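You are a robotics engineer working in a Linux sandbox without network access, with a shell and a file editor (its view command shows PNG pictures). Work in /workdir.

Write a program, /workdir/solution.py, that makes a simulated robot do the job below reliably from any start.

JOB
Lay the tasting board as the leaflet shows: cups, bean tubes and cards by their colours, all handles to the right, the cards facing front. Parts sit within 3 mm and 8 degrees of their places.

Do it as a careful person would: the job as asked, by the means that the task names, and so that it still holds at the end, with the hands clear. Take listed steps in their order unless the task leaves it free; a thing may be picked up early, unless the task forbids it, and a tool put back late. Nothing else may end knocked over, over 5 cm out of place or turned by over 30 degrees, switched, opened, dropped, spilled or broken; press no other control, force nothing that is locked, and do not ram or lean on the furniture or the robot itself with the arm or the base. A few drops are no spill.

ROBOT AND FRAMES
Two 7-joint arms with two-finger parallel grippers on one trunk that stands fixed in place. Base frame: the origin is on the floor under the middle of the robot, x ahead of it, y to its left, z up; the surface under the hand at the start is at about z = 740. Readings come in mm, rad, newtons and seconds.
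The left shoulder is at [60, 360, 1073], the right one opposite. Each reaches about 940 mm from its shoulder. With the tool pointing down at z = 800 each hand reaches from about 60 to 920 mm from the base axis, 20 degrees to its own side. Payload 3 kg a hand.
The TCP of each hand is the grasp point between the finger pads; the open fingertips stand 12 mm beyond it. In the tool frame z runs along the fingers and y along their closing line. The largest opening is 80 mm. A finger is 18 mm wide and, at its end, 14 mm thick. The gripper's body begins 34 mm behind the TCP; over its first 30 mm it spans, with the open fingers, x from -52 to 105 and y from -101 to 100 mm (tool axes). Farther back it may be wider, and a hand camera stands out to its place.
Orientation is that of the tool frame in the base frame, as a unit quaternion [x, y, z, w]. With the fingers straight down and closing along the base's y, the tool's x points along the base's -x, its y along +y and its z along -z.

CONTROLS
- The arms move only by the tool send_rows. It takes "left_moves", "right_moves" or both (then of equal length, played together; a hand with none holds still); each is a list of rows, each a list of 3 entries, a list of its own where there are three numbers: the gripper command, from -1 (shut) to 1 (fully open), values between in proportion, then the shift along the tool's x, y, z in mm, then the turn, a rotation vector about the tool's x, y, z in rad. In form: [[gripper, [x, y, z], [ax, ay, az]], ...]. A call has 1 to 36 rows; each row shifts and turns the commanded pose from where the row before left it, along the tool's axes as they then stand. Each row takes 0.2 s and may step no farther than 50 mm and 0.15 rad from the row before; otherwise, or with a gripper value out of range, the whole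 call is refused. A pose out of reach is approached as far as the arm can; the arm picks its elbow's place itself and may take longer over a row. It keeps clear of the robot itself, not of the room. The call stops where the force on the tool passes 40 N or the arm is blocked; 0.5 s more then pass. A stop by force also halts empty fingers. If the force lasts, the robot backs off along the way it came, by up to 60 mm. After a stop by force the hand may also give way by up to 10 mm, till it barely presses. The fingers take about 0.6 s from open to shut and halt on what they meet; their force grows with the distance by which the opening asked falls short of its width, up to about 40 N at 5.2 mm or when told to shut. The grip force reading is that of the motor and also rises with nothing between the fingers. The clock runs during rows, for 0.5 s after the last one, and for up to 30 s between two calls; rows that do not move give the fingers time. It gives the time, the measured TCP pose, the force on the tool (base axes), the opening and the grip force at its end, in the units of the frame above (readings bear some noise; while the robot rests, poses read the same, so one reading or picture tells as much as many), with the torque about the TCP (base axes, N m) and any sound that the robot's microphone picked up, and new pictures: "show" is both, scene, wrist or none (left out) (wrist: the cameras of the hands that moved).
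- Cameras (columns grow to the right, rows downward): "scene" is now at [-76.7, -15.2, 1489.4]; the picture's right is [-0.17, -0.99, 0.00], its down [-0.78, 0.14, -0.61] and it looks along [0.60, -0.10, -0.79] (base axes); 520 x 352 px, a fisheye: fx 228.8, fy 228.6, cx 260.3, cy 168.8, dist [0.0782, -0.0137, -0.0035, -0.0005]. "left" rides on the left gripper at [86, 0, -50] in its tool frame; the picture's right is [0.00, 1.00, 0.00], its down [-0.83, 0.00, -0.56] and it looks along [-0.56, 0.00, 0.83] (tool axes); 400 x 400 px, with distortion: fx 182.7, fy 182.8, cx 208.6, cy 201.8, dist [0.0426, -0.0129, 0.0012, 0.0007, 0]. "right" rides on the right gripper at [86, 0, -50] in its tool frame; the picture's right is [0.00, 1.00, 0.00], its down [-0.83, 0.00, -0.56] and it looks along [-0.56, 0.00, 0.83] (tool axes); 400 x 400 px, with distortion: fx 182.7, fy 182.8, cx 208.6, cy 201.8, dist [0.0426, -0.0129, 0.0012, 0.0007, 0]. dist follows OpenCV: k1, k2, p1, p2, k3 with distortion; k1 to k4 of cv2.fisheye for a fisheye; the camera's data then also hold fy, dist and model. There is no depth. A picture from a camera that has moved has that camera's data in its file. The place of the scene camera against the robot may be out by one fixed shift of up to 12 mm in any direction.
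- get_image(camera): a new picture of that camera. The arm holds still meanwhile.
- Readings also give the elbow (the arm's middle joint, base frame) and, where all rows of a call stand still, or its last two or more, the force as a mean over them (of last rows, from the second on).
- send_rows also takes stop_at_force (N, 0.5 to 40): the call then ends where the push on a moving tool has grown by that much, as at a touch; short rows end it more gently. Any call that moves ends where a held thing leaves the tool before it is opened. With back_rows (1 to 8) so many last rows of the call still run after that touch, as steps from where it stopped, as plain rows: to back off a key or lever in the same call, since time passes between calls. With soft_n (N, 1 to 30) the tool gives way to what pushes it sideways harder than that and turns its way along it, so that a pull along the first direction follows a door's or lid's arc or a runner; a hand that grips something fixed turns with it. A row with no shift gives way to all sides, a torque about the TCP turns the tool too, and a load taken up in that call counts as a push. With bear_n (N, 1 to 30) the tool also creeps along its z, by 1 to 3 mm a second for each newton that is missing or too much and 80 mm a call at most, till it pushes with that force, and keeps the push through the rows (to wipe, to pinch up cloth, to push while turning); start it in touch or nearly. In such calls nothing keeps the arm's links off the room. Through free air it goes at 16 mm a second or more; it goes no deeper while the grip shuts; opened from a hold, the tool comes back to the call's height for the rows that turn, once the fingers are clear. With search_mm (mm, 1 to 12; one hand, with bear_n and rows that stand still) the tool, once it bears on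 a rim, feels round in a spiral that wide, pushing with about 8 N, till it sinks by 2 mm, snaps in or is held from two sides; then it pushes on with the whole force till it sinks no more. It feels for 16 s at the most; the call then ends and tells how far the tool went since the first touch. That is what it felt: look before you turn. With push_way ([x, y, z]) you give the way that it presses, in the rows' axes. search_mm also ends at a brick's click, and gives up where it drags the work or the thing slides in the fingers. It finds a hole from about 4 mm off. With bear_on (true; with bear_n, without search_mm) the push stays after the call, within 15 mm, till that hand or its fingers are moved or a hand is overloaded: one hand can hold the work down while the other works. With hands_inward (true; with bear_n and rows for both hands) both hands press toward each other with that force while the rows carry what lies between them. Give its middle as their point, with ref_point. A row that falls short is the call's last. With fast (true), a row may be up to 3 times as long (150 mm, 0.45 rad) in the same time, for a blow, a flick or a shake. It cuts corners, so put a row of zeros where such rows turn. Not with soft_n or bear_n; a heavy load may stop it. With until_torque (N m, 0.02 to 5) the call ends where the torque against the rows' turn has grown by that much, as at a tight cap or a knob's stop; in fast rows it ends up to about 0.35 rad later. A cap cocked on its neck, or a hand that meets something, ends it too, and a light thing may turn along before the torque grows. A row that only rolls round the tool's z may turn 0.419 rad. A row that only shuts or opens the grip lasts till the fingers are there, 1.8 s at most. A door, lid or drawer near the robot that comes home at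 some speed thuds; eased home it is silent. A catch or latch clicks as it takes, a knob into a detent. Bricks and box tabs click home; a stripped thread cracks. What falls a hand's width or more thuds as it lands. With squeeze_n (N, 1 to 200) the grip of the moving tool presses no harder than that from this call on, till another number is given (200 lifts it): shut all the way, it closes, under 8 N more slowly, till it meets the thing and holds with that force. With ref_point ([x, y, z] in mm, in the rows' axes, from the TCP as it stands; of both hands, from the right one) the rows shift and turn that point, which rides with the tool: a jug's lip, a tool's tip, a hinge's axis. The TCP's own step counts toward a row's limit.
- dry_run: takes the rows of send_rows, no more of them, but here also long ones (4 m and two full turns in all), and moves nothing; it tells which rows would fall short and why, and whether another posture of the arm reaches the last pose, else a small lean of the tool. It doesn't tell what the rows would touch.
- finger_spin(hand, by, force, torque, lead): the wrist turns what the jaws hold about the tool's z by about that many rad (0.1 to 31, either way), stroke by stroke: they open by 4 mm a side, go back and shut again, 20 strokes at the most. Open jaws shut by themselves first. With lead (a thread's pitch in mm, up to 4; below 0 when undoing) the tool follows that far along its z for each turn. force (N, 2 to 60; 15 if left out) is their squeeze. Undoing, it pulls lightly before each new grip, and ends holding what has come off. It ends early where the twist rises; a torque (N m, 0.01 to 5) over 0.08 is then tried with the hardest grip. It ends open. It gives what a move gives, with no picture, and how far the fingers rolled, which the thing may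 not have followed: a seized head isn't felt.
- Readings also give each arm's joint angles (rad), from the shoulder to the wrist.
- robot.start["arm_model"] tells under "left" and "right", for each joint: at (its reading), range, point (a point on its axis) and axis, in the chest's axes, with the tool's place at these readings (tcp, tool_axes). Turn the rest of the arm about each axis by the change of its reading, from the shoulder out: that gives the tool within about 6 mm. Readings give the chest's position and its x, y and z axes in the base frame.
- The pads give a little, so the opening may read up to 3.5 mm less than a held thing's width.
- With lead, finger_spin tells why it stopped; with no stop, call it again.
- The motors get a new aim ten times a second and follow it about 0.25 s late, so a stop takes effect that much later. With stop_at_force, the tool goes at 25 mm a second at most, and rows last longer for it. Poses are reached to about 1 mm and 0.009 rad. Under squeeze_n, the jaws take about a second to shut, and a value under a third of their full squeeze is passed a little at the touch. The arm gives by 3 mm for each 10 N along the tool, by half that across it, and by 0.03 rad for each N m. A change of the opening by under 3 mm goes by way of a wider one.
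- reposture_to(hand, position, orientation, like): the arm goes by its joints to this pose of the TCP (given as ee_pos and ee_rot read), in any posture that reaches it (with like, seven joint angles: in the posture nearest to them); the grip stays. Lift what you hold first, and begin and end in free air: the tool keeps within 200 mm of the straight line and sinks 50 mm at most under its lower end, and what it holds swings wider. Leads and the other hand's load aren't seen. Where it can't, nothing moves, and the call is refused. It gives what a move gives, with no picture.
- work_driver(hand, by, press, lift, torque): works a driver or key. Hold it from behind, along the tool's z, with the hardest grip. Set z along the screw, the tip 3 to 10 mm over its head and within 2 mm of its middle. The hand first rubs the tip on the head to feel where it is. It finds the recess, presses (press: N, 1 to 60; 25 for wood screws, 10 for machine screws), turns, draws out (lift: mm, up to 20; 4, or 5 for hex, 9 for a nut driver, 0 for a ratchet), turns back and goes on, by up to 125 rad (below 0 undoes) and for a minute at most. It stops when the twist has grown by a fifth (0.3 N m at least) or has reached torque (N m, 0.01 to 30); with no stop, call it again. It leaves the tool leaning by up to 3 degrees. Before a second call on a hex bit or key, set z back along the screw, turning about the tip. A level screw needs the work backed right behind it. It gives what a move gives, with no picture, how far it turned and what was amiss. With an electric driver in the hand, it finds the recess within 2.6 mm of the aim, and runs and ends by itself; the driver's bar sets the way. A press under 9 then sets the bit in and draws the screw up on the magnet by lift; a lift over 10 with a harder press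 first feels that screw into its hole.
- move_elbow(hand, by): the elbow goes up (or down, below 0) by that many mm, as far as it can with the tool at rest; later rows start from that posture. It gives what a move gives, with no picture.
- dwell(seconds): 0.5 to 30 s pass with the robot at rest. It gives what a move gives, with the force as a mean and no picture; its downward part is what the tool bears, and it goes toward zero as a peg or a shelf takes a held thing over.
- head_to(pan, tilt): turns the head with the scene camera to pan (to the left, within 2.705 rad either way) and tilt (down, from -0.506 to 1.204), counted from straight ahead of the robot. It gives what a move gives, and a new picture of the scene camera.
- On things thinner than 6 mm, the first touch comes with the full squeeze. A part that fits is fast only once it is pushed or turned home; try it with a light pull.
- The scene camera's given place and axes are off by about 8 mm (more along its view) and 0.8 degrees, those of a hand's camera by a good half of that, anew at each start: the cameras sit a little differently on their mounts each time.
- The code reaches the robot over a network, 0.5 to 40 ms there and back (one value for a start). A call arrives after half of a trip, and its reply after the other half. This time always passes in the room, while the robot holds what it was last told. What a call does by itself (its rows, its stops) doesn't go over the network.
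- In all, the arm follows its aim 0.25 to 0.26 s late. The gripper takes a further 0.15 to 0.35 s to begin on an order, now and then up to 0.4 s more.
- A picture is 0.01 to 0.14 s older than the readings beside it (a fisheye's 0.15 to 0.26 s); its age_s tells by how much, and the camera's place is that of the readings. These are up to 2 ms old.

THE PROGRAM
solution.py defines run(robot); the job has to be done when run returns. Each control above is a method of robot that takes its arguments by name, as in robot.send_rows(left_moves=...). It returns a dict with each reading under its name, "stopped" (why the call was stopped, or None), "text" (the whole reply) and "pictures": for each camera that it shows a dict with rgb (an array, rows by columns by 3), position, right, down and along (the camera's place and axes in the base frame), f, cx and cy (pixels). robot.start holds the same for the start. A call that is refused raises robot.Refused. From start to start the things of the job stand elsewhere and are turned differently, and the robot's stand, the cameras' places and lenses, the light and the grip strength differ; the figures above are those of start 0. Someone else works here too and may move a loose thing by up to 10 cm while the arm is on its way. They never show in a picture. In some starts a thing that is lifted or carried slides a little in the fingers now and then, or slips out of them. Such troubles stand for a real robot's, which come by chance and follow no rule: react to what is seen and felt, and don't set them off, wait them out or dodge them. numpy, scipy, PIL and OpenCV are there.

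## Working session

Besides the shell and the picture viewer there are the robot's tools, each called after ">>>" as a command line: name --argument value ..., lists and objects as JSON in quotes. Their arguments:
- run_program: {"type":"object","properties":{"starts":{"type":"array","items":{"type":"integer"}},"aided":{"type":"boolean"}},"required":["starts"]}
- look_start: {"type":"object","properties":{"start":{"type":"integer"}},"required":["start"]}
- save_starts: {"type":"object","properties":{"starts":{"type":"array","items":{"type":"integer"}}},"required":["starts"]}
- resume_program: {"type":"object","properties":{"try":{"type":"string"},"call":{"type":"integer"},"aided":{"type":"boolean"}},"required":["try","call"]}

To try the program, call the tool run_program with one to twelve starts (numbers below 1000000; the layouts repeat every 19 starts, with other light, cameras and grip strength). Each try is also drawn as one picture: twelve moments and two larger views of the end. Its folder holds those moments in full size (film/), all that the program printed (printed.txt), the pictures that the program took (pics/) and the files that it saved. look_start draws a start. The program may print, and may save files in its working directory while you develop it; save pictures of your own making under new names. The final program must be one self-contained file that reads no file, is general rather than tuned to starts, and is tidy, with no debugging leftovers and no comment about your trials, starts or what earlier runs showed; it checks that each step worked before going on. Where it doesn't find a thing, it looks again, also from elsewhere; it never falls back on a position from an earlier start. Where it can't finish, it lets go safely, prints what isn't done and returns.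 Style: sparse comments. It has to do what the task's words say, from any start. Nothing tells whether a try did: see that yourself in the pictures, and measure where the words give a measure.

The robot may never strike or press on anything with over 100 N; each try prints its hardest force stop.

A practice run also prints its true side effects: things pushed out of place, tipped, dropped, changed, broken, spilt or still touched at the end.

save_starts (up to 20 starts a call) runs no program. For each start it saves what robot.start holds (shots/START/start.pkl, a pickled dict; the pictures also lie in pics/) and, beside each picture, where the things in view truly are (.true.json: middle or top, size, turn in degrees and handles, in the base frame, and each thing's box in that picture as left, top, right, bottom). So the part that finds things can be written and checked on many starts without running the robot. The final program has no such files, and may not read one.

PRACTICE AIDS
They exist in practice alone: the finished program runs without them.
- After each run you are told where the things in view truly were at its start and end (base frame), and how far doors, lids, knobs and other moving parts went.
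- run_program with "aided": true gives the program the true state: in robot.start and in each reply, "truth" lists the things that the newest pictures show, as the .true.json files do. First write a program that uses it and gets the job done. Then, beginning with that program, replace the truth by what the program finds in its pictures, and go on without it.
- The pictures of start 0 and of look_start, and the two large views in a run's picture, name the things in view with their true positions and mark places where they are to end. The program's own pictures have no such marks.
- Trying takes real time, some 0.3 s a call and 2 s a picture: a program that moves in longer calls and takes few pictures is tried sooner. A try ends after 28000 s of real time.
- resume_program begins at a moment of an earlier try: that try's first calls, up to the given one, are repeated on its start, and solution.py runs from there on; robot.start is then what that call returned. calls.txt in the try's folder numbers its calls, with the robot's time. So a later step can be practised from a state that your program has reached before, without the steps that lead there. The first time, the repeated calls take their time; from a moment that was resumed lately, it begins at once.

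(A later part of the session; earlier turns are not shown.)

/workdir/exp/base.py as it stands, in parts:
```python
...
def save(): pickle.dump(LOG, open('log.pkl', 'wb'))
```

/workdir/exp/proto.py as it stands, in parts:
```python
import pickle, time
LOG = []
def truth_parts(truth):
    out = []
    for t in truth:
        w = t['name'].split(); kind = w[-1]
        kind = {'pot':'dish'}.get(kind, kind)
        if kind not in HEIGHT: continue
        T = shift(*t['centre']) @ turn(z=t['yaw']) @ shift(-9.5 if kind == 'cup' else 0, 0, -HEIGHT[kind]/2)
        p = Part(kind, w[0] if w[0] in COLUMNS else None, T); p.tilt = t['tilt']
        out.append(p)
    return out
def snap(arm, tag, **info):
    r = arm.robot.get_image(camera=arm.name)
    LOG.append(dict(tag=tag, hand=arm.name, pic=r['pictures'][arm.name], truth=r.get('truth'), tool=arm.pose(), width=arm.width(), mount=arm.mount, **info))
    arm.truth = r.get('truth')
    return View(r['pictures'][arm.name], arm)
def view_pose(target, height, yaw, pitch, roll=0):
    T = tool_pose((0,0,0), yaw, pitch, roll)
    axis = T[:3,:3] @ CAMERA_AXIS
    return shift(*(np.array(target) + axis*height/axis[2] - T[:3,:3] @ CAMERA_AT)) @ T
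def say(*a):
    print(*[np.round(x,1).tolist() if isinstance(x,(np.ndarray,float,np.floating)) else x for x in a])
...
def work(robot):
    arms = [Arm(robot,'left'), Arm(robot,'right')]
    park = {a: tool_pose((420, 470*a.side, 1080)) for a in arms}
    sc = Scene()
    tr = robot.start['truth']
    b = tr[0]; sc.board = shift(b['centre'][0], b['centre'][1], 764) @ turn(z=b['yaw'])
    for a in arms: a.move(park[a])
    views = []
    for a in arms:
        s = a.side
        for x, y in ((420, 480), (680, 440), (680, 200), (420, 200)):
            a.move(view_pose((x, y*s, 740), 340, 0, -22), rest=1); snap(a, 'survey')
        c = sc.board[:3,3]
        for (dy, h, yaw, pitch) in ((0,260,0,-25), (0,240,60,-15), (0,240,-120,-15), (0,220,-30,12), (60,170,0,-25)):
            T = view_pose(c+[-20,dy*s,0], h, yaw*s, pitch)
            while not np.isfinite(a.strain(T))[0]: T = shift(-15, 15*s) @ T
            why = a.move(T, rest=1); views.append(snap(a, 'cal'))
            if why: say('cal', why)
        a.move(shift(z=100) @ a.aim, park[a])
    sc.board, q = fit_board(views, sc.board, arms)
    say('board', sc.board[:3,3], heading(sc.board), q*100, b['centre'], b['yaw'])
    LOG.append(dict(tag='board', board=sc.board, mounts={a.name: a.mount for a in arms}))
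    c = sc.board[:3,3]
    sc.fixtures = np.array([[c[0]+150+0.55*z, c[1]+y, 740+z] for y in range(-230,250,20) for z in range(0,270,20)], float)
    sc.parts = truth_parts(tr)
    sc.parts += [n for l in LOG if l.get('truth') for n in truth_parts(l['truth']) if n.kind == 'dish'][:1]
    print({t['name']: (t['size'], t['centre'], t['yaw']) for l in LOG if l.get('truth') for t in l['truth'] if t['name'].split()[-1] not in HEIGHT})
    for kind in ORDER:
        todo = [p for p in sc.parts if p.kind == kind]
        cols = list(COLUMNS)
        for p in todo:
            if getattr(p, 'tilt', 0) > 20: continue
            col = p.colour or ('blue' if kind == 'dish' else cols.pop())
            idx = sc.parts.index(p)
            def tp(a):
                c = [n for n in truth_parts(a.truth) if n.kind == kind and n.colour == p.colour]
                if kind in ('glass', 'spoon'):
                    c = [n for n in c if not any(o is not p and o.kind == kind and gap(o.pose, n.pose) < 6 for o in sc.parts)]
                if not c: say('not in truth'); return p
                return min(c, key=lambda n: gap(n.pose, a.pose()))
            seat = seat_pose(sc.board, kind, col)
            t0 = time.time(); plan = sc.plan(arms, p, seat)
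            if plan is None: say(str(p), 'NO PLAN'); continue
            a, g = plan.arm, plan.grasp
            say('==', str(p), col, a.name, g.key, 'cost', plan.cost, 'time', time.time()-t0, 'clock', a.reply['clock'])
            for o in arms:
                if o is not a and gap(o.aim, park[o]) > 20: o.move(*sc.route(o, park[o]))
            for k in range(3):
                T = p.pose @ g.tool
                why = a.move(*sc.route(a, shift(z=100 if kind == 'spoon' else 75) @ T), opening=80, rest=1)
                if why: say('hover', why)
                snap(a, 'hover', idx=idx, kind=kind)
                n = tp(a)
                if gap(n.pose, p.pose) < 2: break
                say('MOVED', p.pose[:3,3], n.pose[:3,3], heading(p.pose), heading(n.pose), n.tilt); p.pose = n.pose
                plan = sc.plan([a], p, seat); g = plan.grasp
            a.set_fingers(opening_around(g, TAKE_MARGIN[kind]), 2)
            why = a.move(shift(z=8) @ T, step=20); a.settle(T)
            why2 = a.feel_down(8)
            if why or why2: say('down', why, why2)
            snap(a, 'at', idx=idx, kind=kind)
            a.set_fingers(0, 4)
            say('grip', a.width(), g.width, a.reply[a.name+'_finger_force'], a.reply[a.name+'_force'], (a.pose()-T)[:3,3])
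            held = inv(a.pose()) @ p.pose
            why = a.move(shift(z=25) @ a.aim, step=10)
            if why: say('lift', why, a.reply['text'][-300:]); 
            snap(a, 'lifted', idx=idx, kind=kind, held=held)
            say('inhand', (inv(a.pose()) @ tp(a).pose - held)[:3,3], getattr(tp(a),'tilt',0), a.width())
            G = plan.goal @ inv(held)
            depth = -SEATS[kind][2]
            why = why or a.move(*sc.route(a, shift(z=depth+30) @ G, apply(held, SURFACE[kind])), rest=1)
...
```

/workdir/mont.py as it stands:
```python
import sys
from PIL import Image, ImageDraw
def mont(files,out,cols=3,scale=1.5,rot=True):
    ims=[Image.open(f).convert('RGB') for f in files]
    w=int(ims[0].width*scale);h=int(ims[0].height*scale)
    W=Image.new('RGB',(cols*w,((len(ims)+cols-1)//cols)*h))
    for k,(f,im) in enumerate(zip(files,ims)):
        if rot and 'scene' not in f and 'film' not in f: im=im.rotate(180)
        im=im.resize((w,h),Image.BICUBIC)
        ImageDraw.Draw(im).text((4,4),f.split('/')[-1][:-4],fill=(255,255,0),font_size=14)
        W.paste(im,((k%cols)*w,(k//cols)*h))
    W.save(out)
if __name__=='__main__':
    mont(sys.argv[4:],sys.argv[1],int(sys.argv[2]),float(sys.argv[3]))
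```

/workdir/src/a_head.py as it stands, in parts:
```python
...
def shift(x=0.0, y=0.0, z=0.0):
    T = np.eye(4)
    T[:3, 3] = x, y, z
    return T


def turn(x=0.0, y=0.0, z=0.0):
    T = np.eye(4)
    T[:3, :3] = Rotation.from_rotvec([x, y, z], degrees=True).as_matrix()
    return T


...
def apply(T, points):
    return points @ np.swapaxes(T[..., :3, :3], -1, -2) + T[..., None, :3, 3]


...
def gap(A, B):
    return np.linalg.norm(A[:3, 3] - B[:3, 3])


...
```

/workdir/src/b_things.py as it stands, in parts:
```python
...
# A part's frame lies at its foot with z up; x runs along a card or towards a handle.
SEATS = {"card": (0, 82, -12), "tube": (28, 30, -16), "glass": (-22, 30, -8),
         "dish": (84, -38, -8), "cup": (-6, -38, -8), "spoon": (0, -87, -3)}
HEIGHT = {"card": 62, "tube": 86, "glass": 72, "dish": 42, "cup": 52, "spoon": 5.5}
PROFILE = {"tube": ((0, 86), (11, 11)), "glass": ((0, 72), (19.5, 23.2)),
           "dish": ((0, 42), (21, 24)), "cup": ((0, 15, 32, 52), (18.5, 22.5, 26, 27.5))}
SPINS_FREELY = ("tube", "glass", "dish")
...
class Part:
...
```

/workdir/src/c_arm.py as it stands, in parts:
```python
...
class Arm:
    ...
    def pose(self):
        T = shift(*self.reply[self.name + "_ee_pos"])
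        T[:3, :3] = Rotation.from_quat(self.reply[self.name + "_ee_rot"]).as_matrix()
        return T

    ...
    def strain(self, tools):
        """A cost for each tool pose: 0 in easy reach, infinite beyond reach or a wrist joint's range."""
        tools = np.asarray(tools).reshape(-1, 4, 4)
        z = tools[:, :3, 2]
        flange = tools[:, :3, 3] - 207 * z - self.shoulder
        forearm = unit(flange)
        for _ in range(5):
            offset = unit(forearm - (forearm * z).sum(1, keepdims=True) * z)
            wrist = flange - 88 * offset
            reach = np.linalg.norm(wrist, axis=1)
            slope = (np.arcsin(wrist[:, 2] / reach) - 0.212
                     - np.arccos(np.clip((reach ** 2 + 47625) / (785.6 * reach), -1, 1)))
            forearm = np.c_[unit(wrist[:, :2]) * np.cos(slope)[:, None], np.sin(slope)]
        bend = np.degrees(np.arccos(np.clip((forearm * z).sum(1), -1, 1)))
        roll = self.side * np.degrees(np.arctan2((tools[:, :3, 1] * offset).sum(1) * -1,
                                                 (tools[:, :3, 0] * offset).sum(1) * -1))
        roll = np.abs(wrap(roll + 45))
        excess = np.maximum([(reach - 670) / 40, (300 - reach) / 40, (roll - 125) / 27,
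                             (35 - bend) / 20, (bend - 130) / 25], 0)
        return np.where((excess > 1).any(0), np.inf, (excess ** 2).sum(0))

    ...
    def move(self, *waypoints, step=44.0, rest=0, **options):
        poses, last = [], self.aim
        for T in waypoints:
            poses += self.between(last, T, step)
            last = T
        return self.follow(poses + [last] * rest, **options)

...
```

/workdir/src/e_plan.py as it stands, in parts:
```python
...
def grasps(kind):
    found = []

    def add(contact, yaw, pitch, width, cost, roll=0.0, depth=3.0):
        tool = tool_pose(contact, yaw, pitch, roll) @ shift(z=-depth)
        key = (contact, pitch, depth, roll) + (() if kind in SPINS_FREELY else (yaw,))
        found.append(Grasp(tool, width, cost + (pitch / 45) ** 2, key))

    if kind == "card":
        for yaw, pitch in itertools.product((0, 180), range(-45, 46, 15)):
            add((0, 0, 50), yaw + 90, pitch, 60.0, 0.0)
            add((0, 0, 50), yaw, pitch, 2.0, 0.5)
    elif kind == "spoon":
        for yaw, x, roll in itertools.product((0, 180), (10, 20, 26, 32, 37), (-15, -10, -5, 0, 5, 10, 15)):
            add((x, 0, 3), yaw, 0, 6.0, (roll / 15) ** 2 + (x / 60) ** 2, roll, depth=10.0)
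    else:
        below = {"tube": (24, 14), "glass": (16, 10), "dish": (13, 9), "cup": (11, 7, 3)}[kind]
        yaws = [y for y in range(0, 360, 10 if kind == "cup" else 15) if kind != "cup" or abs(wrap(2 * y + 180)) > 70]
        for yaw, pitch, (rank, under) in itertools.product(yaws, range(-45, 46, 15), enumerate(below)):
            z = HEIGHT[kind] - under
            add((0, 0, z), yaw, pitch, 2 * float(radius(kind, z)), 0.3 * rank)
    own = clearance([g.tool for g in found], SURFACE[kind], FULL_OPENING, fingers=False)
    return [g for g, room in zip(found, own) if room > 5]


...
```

View /workdir/v/m.png

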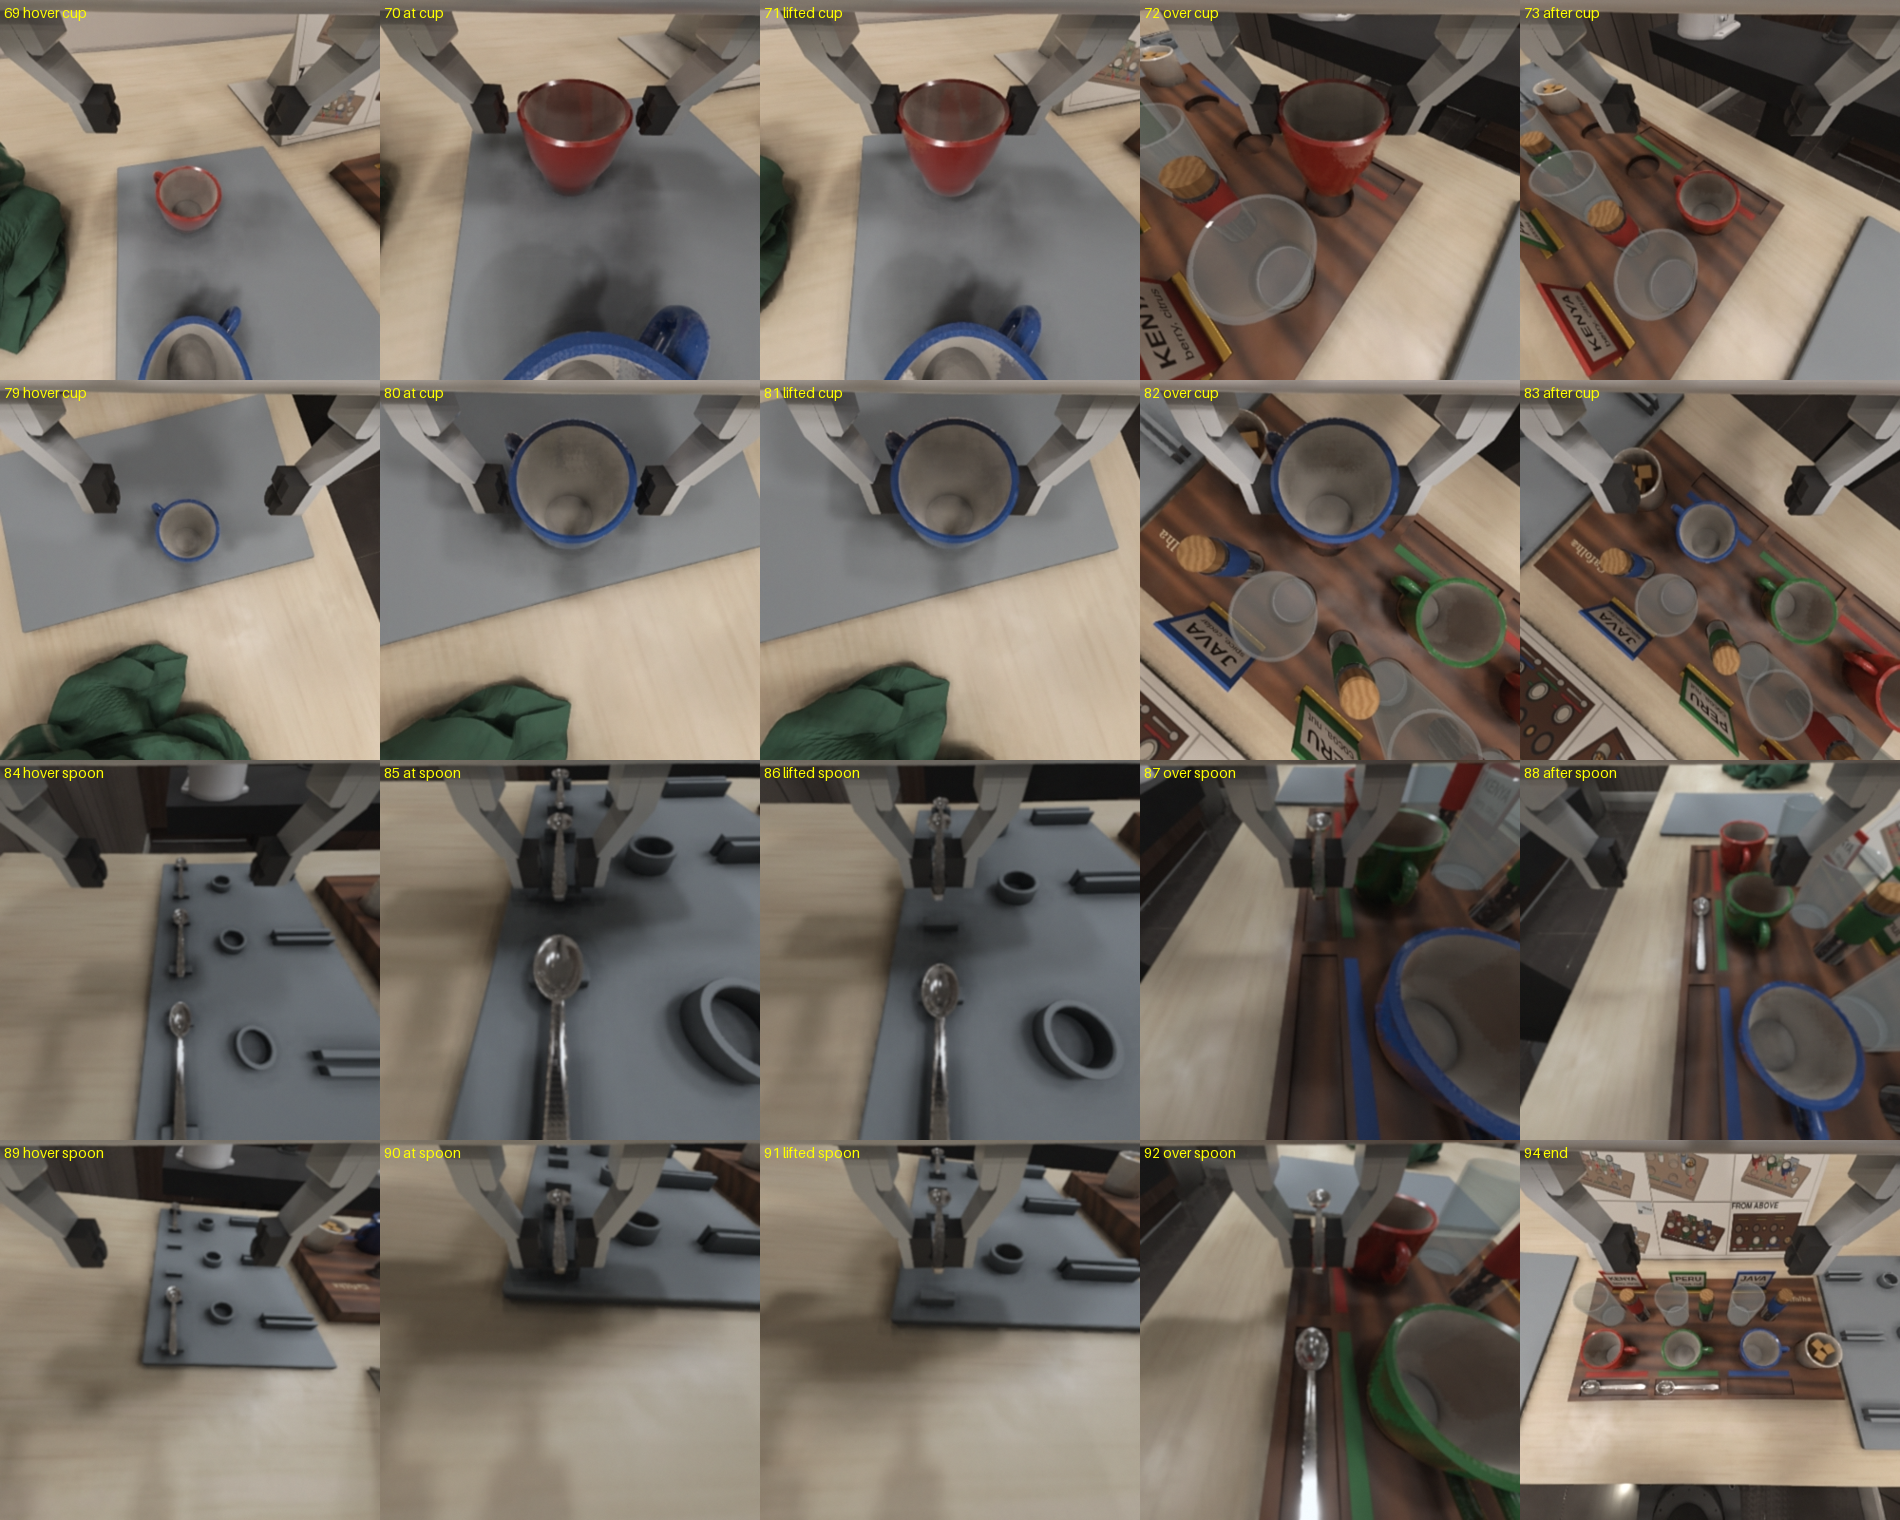

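```bash
cd /workdir && ls runs/003_start13 runs/003_start13/pics runs/004_start13; cat runs/003_start13/pics/000_scene.true.json | head -c 2500; python - <<'EOF'
from PIL import Image
W=Image.new('RGB',(5*360,4*220))
for s in range(19):
    im=Image.open(f'/workdir/shots/{s}/pics/000_scene.png').crop((80,20,440,240))
    W.paste(im,((s%5)*360,(s//5)*220))
W.save('/workdir/v/m.png')
EOF
```

```text
runs/003_start13:
pics

runs/003_start13/pics:
000_left.json
000_left.png
000_right.json
000_right.png
000_scene.json
000_scene.png

runs/004_start13:
calls.txt
film
film.png
pics
printed.txt
solution.pycat: runs/003_start13/pics/000_scene.true.json: No such file or directory
```

View /workdir/v/m.png

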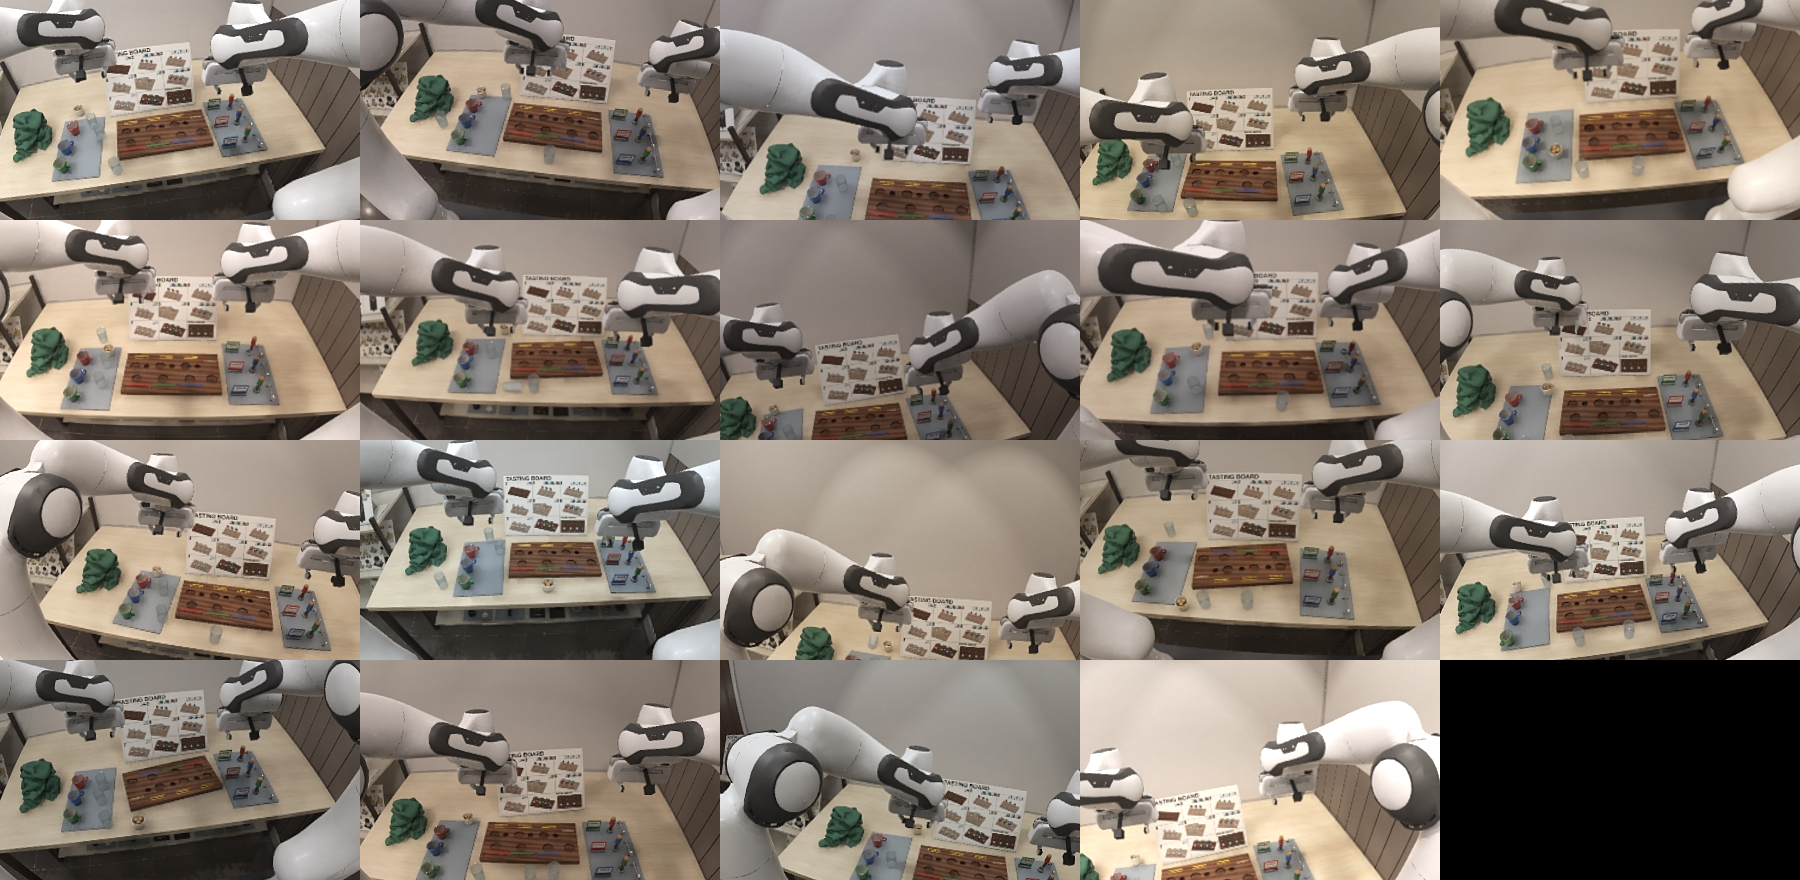

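>>> look_start --start 15

```text
clock: 0.0
left_ee_pos: [635.6, 160.6, 1017.5]
left_ee_rot: [0.0, 1.0, 0.0, 0.0]
left_force: [0.4, 0.4, 0.2]
left_moment: [-0.01, 0.02, -0.03]
left_width: 80.2
left_finger_force: 0.0
left_joint angles: [0.271, 0.234, 0.066, 1.906, -0.019, 1.004, 0.347]
left_elbow: [204.3, 312.6, 1359.7]
right_ee_pos: [585.9, -350.6, 994.3]
right_ee_rot: [0.0, 1.0, 0.0, 0.0]
right_force: [0.4, -0.4, 1.0]
right_moment: [0.02, 0.02, -0.01]
right_width: 80.2
right_finger_force: 0.1
right_joint angles: [0.017, 0.03, 0.0, 2.244, 0.0, 0.867, 0.017]
right_elbow: [153.4, -358.0, 1384.8]
chest position: [0.2, -0.0, 1072.9]
chest axes: [[1.0, 0.0004, 0.0], [-0.0004, 1.0, 0.0], [0.0, 0.0, 1.0]]
head pan, tilt: [-0.154, 0.93]
pictures: runs/010_start15/pics/000_scene.png, runs/010_start15/pics/000_right.png, runs/010_start15/pics/000_left.png
```

```bash
cd /workdir && python mont.py v/m.png 2 2 runs/010_start15/pics/000_scene.png runs/010_start15/pics/000_left.png; cat shots/15/pics/000_scene.true.json | head -c 1500
```

```text
{"time_s": 0.0, "things": [{"name": "tasting board", "centre": [623.0, -90.0, 752.0], "size": [400.0, 210.0, 24.0], "yaw": 99.0, "tilt": 0, "foot_top_z": [740.0, 764.0], "box": [202, 115, 304, 172]}, {"name": "red origin card", "centre": [609.0, -363.0, 779.0], "size": [60.0, 2.0, 62.0], "yaw": -90.0, "tilt": 0, "foot_top_z": [748.0, 810.0], "box": [306, 127, 321, 137]}, {"name": "red bean tube", "centre": [719.0, -441.0, 791.0], "size": [22.0, 22.0, 86.0], "yaw": -90.0, "tilt": 0, "foot_top_z": [748.0, 834.0], "box": [318, 106, 326, 121]}, {"name": "small water glass", "centre": [435.0, 179.0, 784.0], "size": [47.0, 46.0, 72.0], "yaw": 59.0, "tilt": 0, "foot_top_z": [748.0, 820.0], "box": [178, 169, 194, 190]}, {"name": "red tasting cup",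 "centre": [665.0, 309.0, 774.0], "size": [74.0, 55.0, 52.0], "yaw": -73.0, "tilt": 0, "foot_top_z": [748.0, 800.0], "box": [151, 134, 169, 151]}, {"name": "tasting spoon", "centre": [496.0, -501.0, 759.0], "size": [92.0, 17.0, 6.0], "yaw": 0.0, "tilt": 0, "foot_top_z": [756.0, 761.0]}, {"name": "green origin card", "centre": [729.0, -362.0, 779.0], "size": [60.0, 2.0, 62.0], "yaw": -90.0, "tilt": 0, "foot_top_z": [748.0, 810.0], "box": [298, 110, 312, 119]}, {"name": "green bean tube", "centre": [509.0, -442.0, 791.0], "size": [22.0, 22.0, 86.0], "yaw": -90.0, "tilt": 0, "foot_top_z": [748.0, 834.0], "box": [333, 137, 343, 152]}, {"name": "small water glass", "centre": [555.0, 212.0, 784.0], "size": [47.0, 46.0, 72.0], "yaw": -93.0, "tilt":
```

View /workdir/v/m.png

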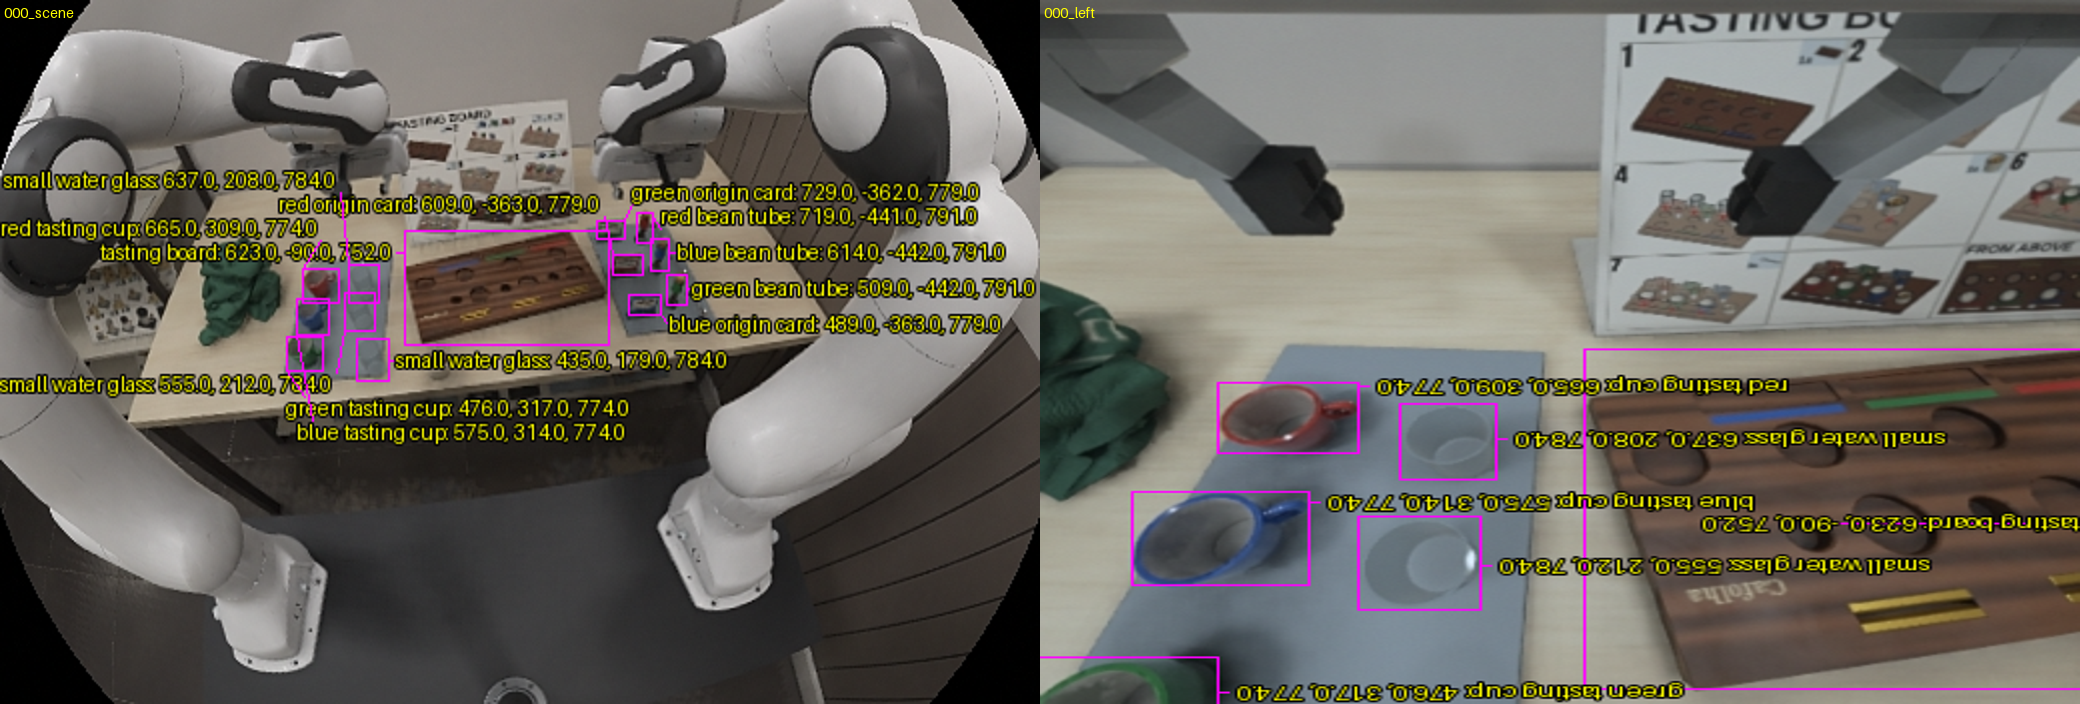

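```bash
cd /workdir && python - <<'EOF'
import re
s=open('src/b_things.py').read()
s=s.replace('''SEATS = {"card": (0, 82, -12), "tube": (28, 30, -16), "glass": (-22, 30, -8),
         "dish": (84, -38, -8), "cup": (-6, -38, -8), "spoon": (0, -87, -3)}''','''SEATS = {"card": (0, 82, -14), "tube": (28, 30, -18), "glass": (-22, 30, -10),
         "dish": (84, -38, -10), "cup": (-6, -38, -10), "spoon": (0, -87, -2.5)}''')
s=s.replace('"dish": ((0, 42), (21, 24))','"dish": ((0, 42), (21.5, 25))')
open('src/b_things.py','w').write(s)
s=open('src/c_arm.py').read()
s=s.replace('(roll - 125) / 27','(roll - 130) / 31')
open('src/c_arm.py','w').write(s)
s=open('src/e_plan.py').read()
s=s.replace('''        for yaw, pitch, (rank, under) in itertools.product(yaws, range(-45, 46, 15), enumerate(below)):''','''        for yaw, pitch, (rank, under) in itertools.product(yaws, (-50, -40, -30, -15, 0, 15, 30, 40, 50), enumerate(below)):''')
open('src/e_plan.py','w').write(s)
s=open('exp/proto.py').read()
s=s.replace('''        p = Part(kind, w[0]''','''        if kind in ('glass','tube') and t['tilt'] > 60: print('LYING', t)
        p = Part(kind, w[0]''').replace("print('LYING', t)","SEEN.setdefault(str(t), print('LYING', t) if str(t) not in SEEN else 0)").replace('LOG = []','LOG = []; SEEN = {}')
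s=s.replace('''        for x, y in ((420, 480), (680, 440), (680, 200), (420, 200)):
            a.move(view_pose((x, y*s, 740), 340, 0, -22), rest=1); snap(a, 'survey')
        c = sc.board[:3,3]
''','''        c = sc.board[:3,3]
        for x, y, h, pitch in ((20, 600, 320, -18), (130, 420, 300, -15), (-60, 400, 300, -22), (-70, 170, 300, -22), (130, 200, 300, -15))[(1-s)//2:]:
            T = view_pose((c[0]+x, c[1]+y*s, 740), h, 0, pitch)
            while not np.isfinite(a.strain(T))[0]: T = shift(-15 * np.sign(T[0,3]-500), 0) @ T
            why = a.move(T, rest=1); snap(a, 'survey')
            if why: say('survey', why)
''')
s=s.replace('''    views = []
''','''    views = []
    arms[0].move(view_pose((560, 60, 740), 400, 0, -12), rest=1); snap(arms[0], 'first')
''')
s=s.replace('''    sc.fixtures = np.array([[c[0]+150+0.55*z, c[1]+y, 740+z] for y in range(-230,250,20) for z in range(0,270,20)], float)
''','''    lf = [t for l in LOG if l.get('truth') for t in l['truth'] if 'leaflet' in t['name']]
    Lf = shift(*lf[0]['centre'][:2], 740) @ turn(z=lf[0]['yaw']) if lf else shift(c[0]+261, c[1], 740) @ turn(z=-90)
    sc.fixtures = apply(Lf, np.array([[x, -95+0.55*z, z] for x in range(-210,211,15) for z in range(0,270,15)], float))
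''')
s=s.replace('''    sc.parts += [n for l in LOG if l.get('truth') for n in truth_parts(l['truth']) if n.kind == 'dish'][:1]
''','''    for n in [n for l in LOG if l.get('truth') for n in truth_parts(l['truth'])]:
        if not any(o.kind == n.kind and gap(o.pose, n.pose) < 5 for o in sc.parts): say('added', str(n), n.pose[:3,3]); sc.parts.append(n)
''')
s=s.replace("            snap(a, 'at', idx=idx, kind=kind)\n","            snap(a, 'at', idx=idx, kind=kind)\n            if gap(tp(a).pose, p.pose) > 2: say('MOVED LATE', p.pose[:3,3], tp(a).pose[:3,3])\n")
s=s.replace("'clock', a.reply['clock'])","'clock', max(o.reply['clock'] for o in arms))")
open('exp/proto.py','w').write(s)
EOF
cat src/a_head.py src/b_things.py src/c_arm.py src/d_view.py src/e_plan.py exp/proto.py > solution.py && python t5.py 2>&1 | grep -E "start|None [0-9.]+$"
```

```text
start 0
  spoon blue None 0.11
start 3
start 7
start 11
start 13
  spoon green None 0.12
  spoon red None 0.08
start 15
  red cup red None 0.35
  spoon red None 0.09
```

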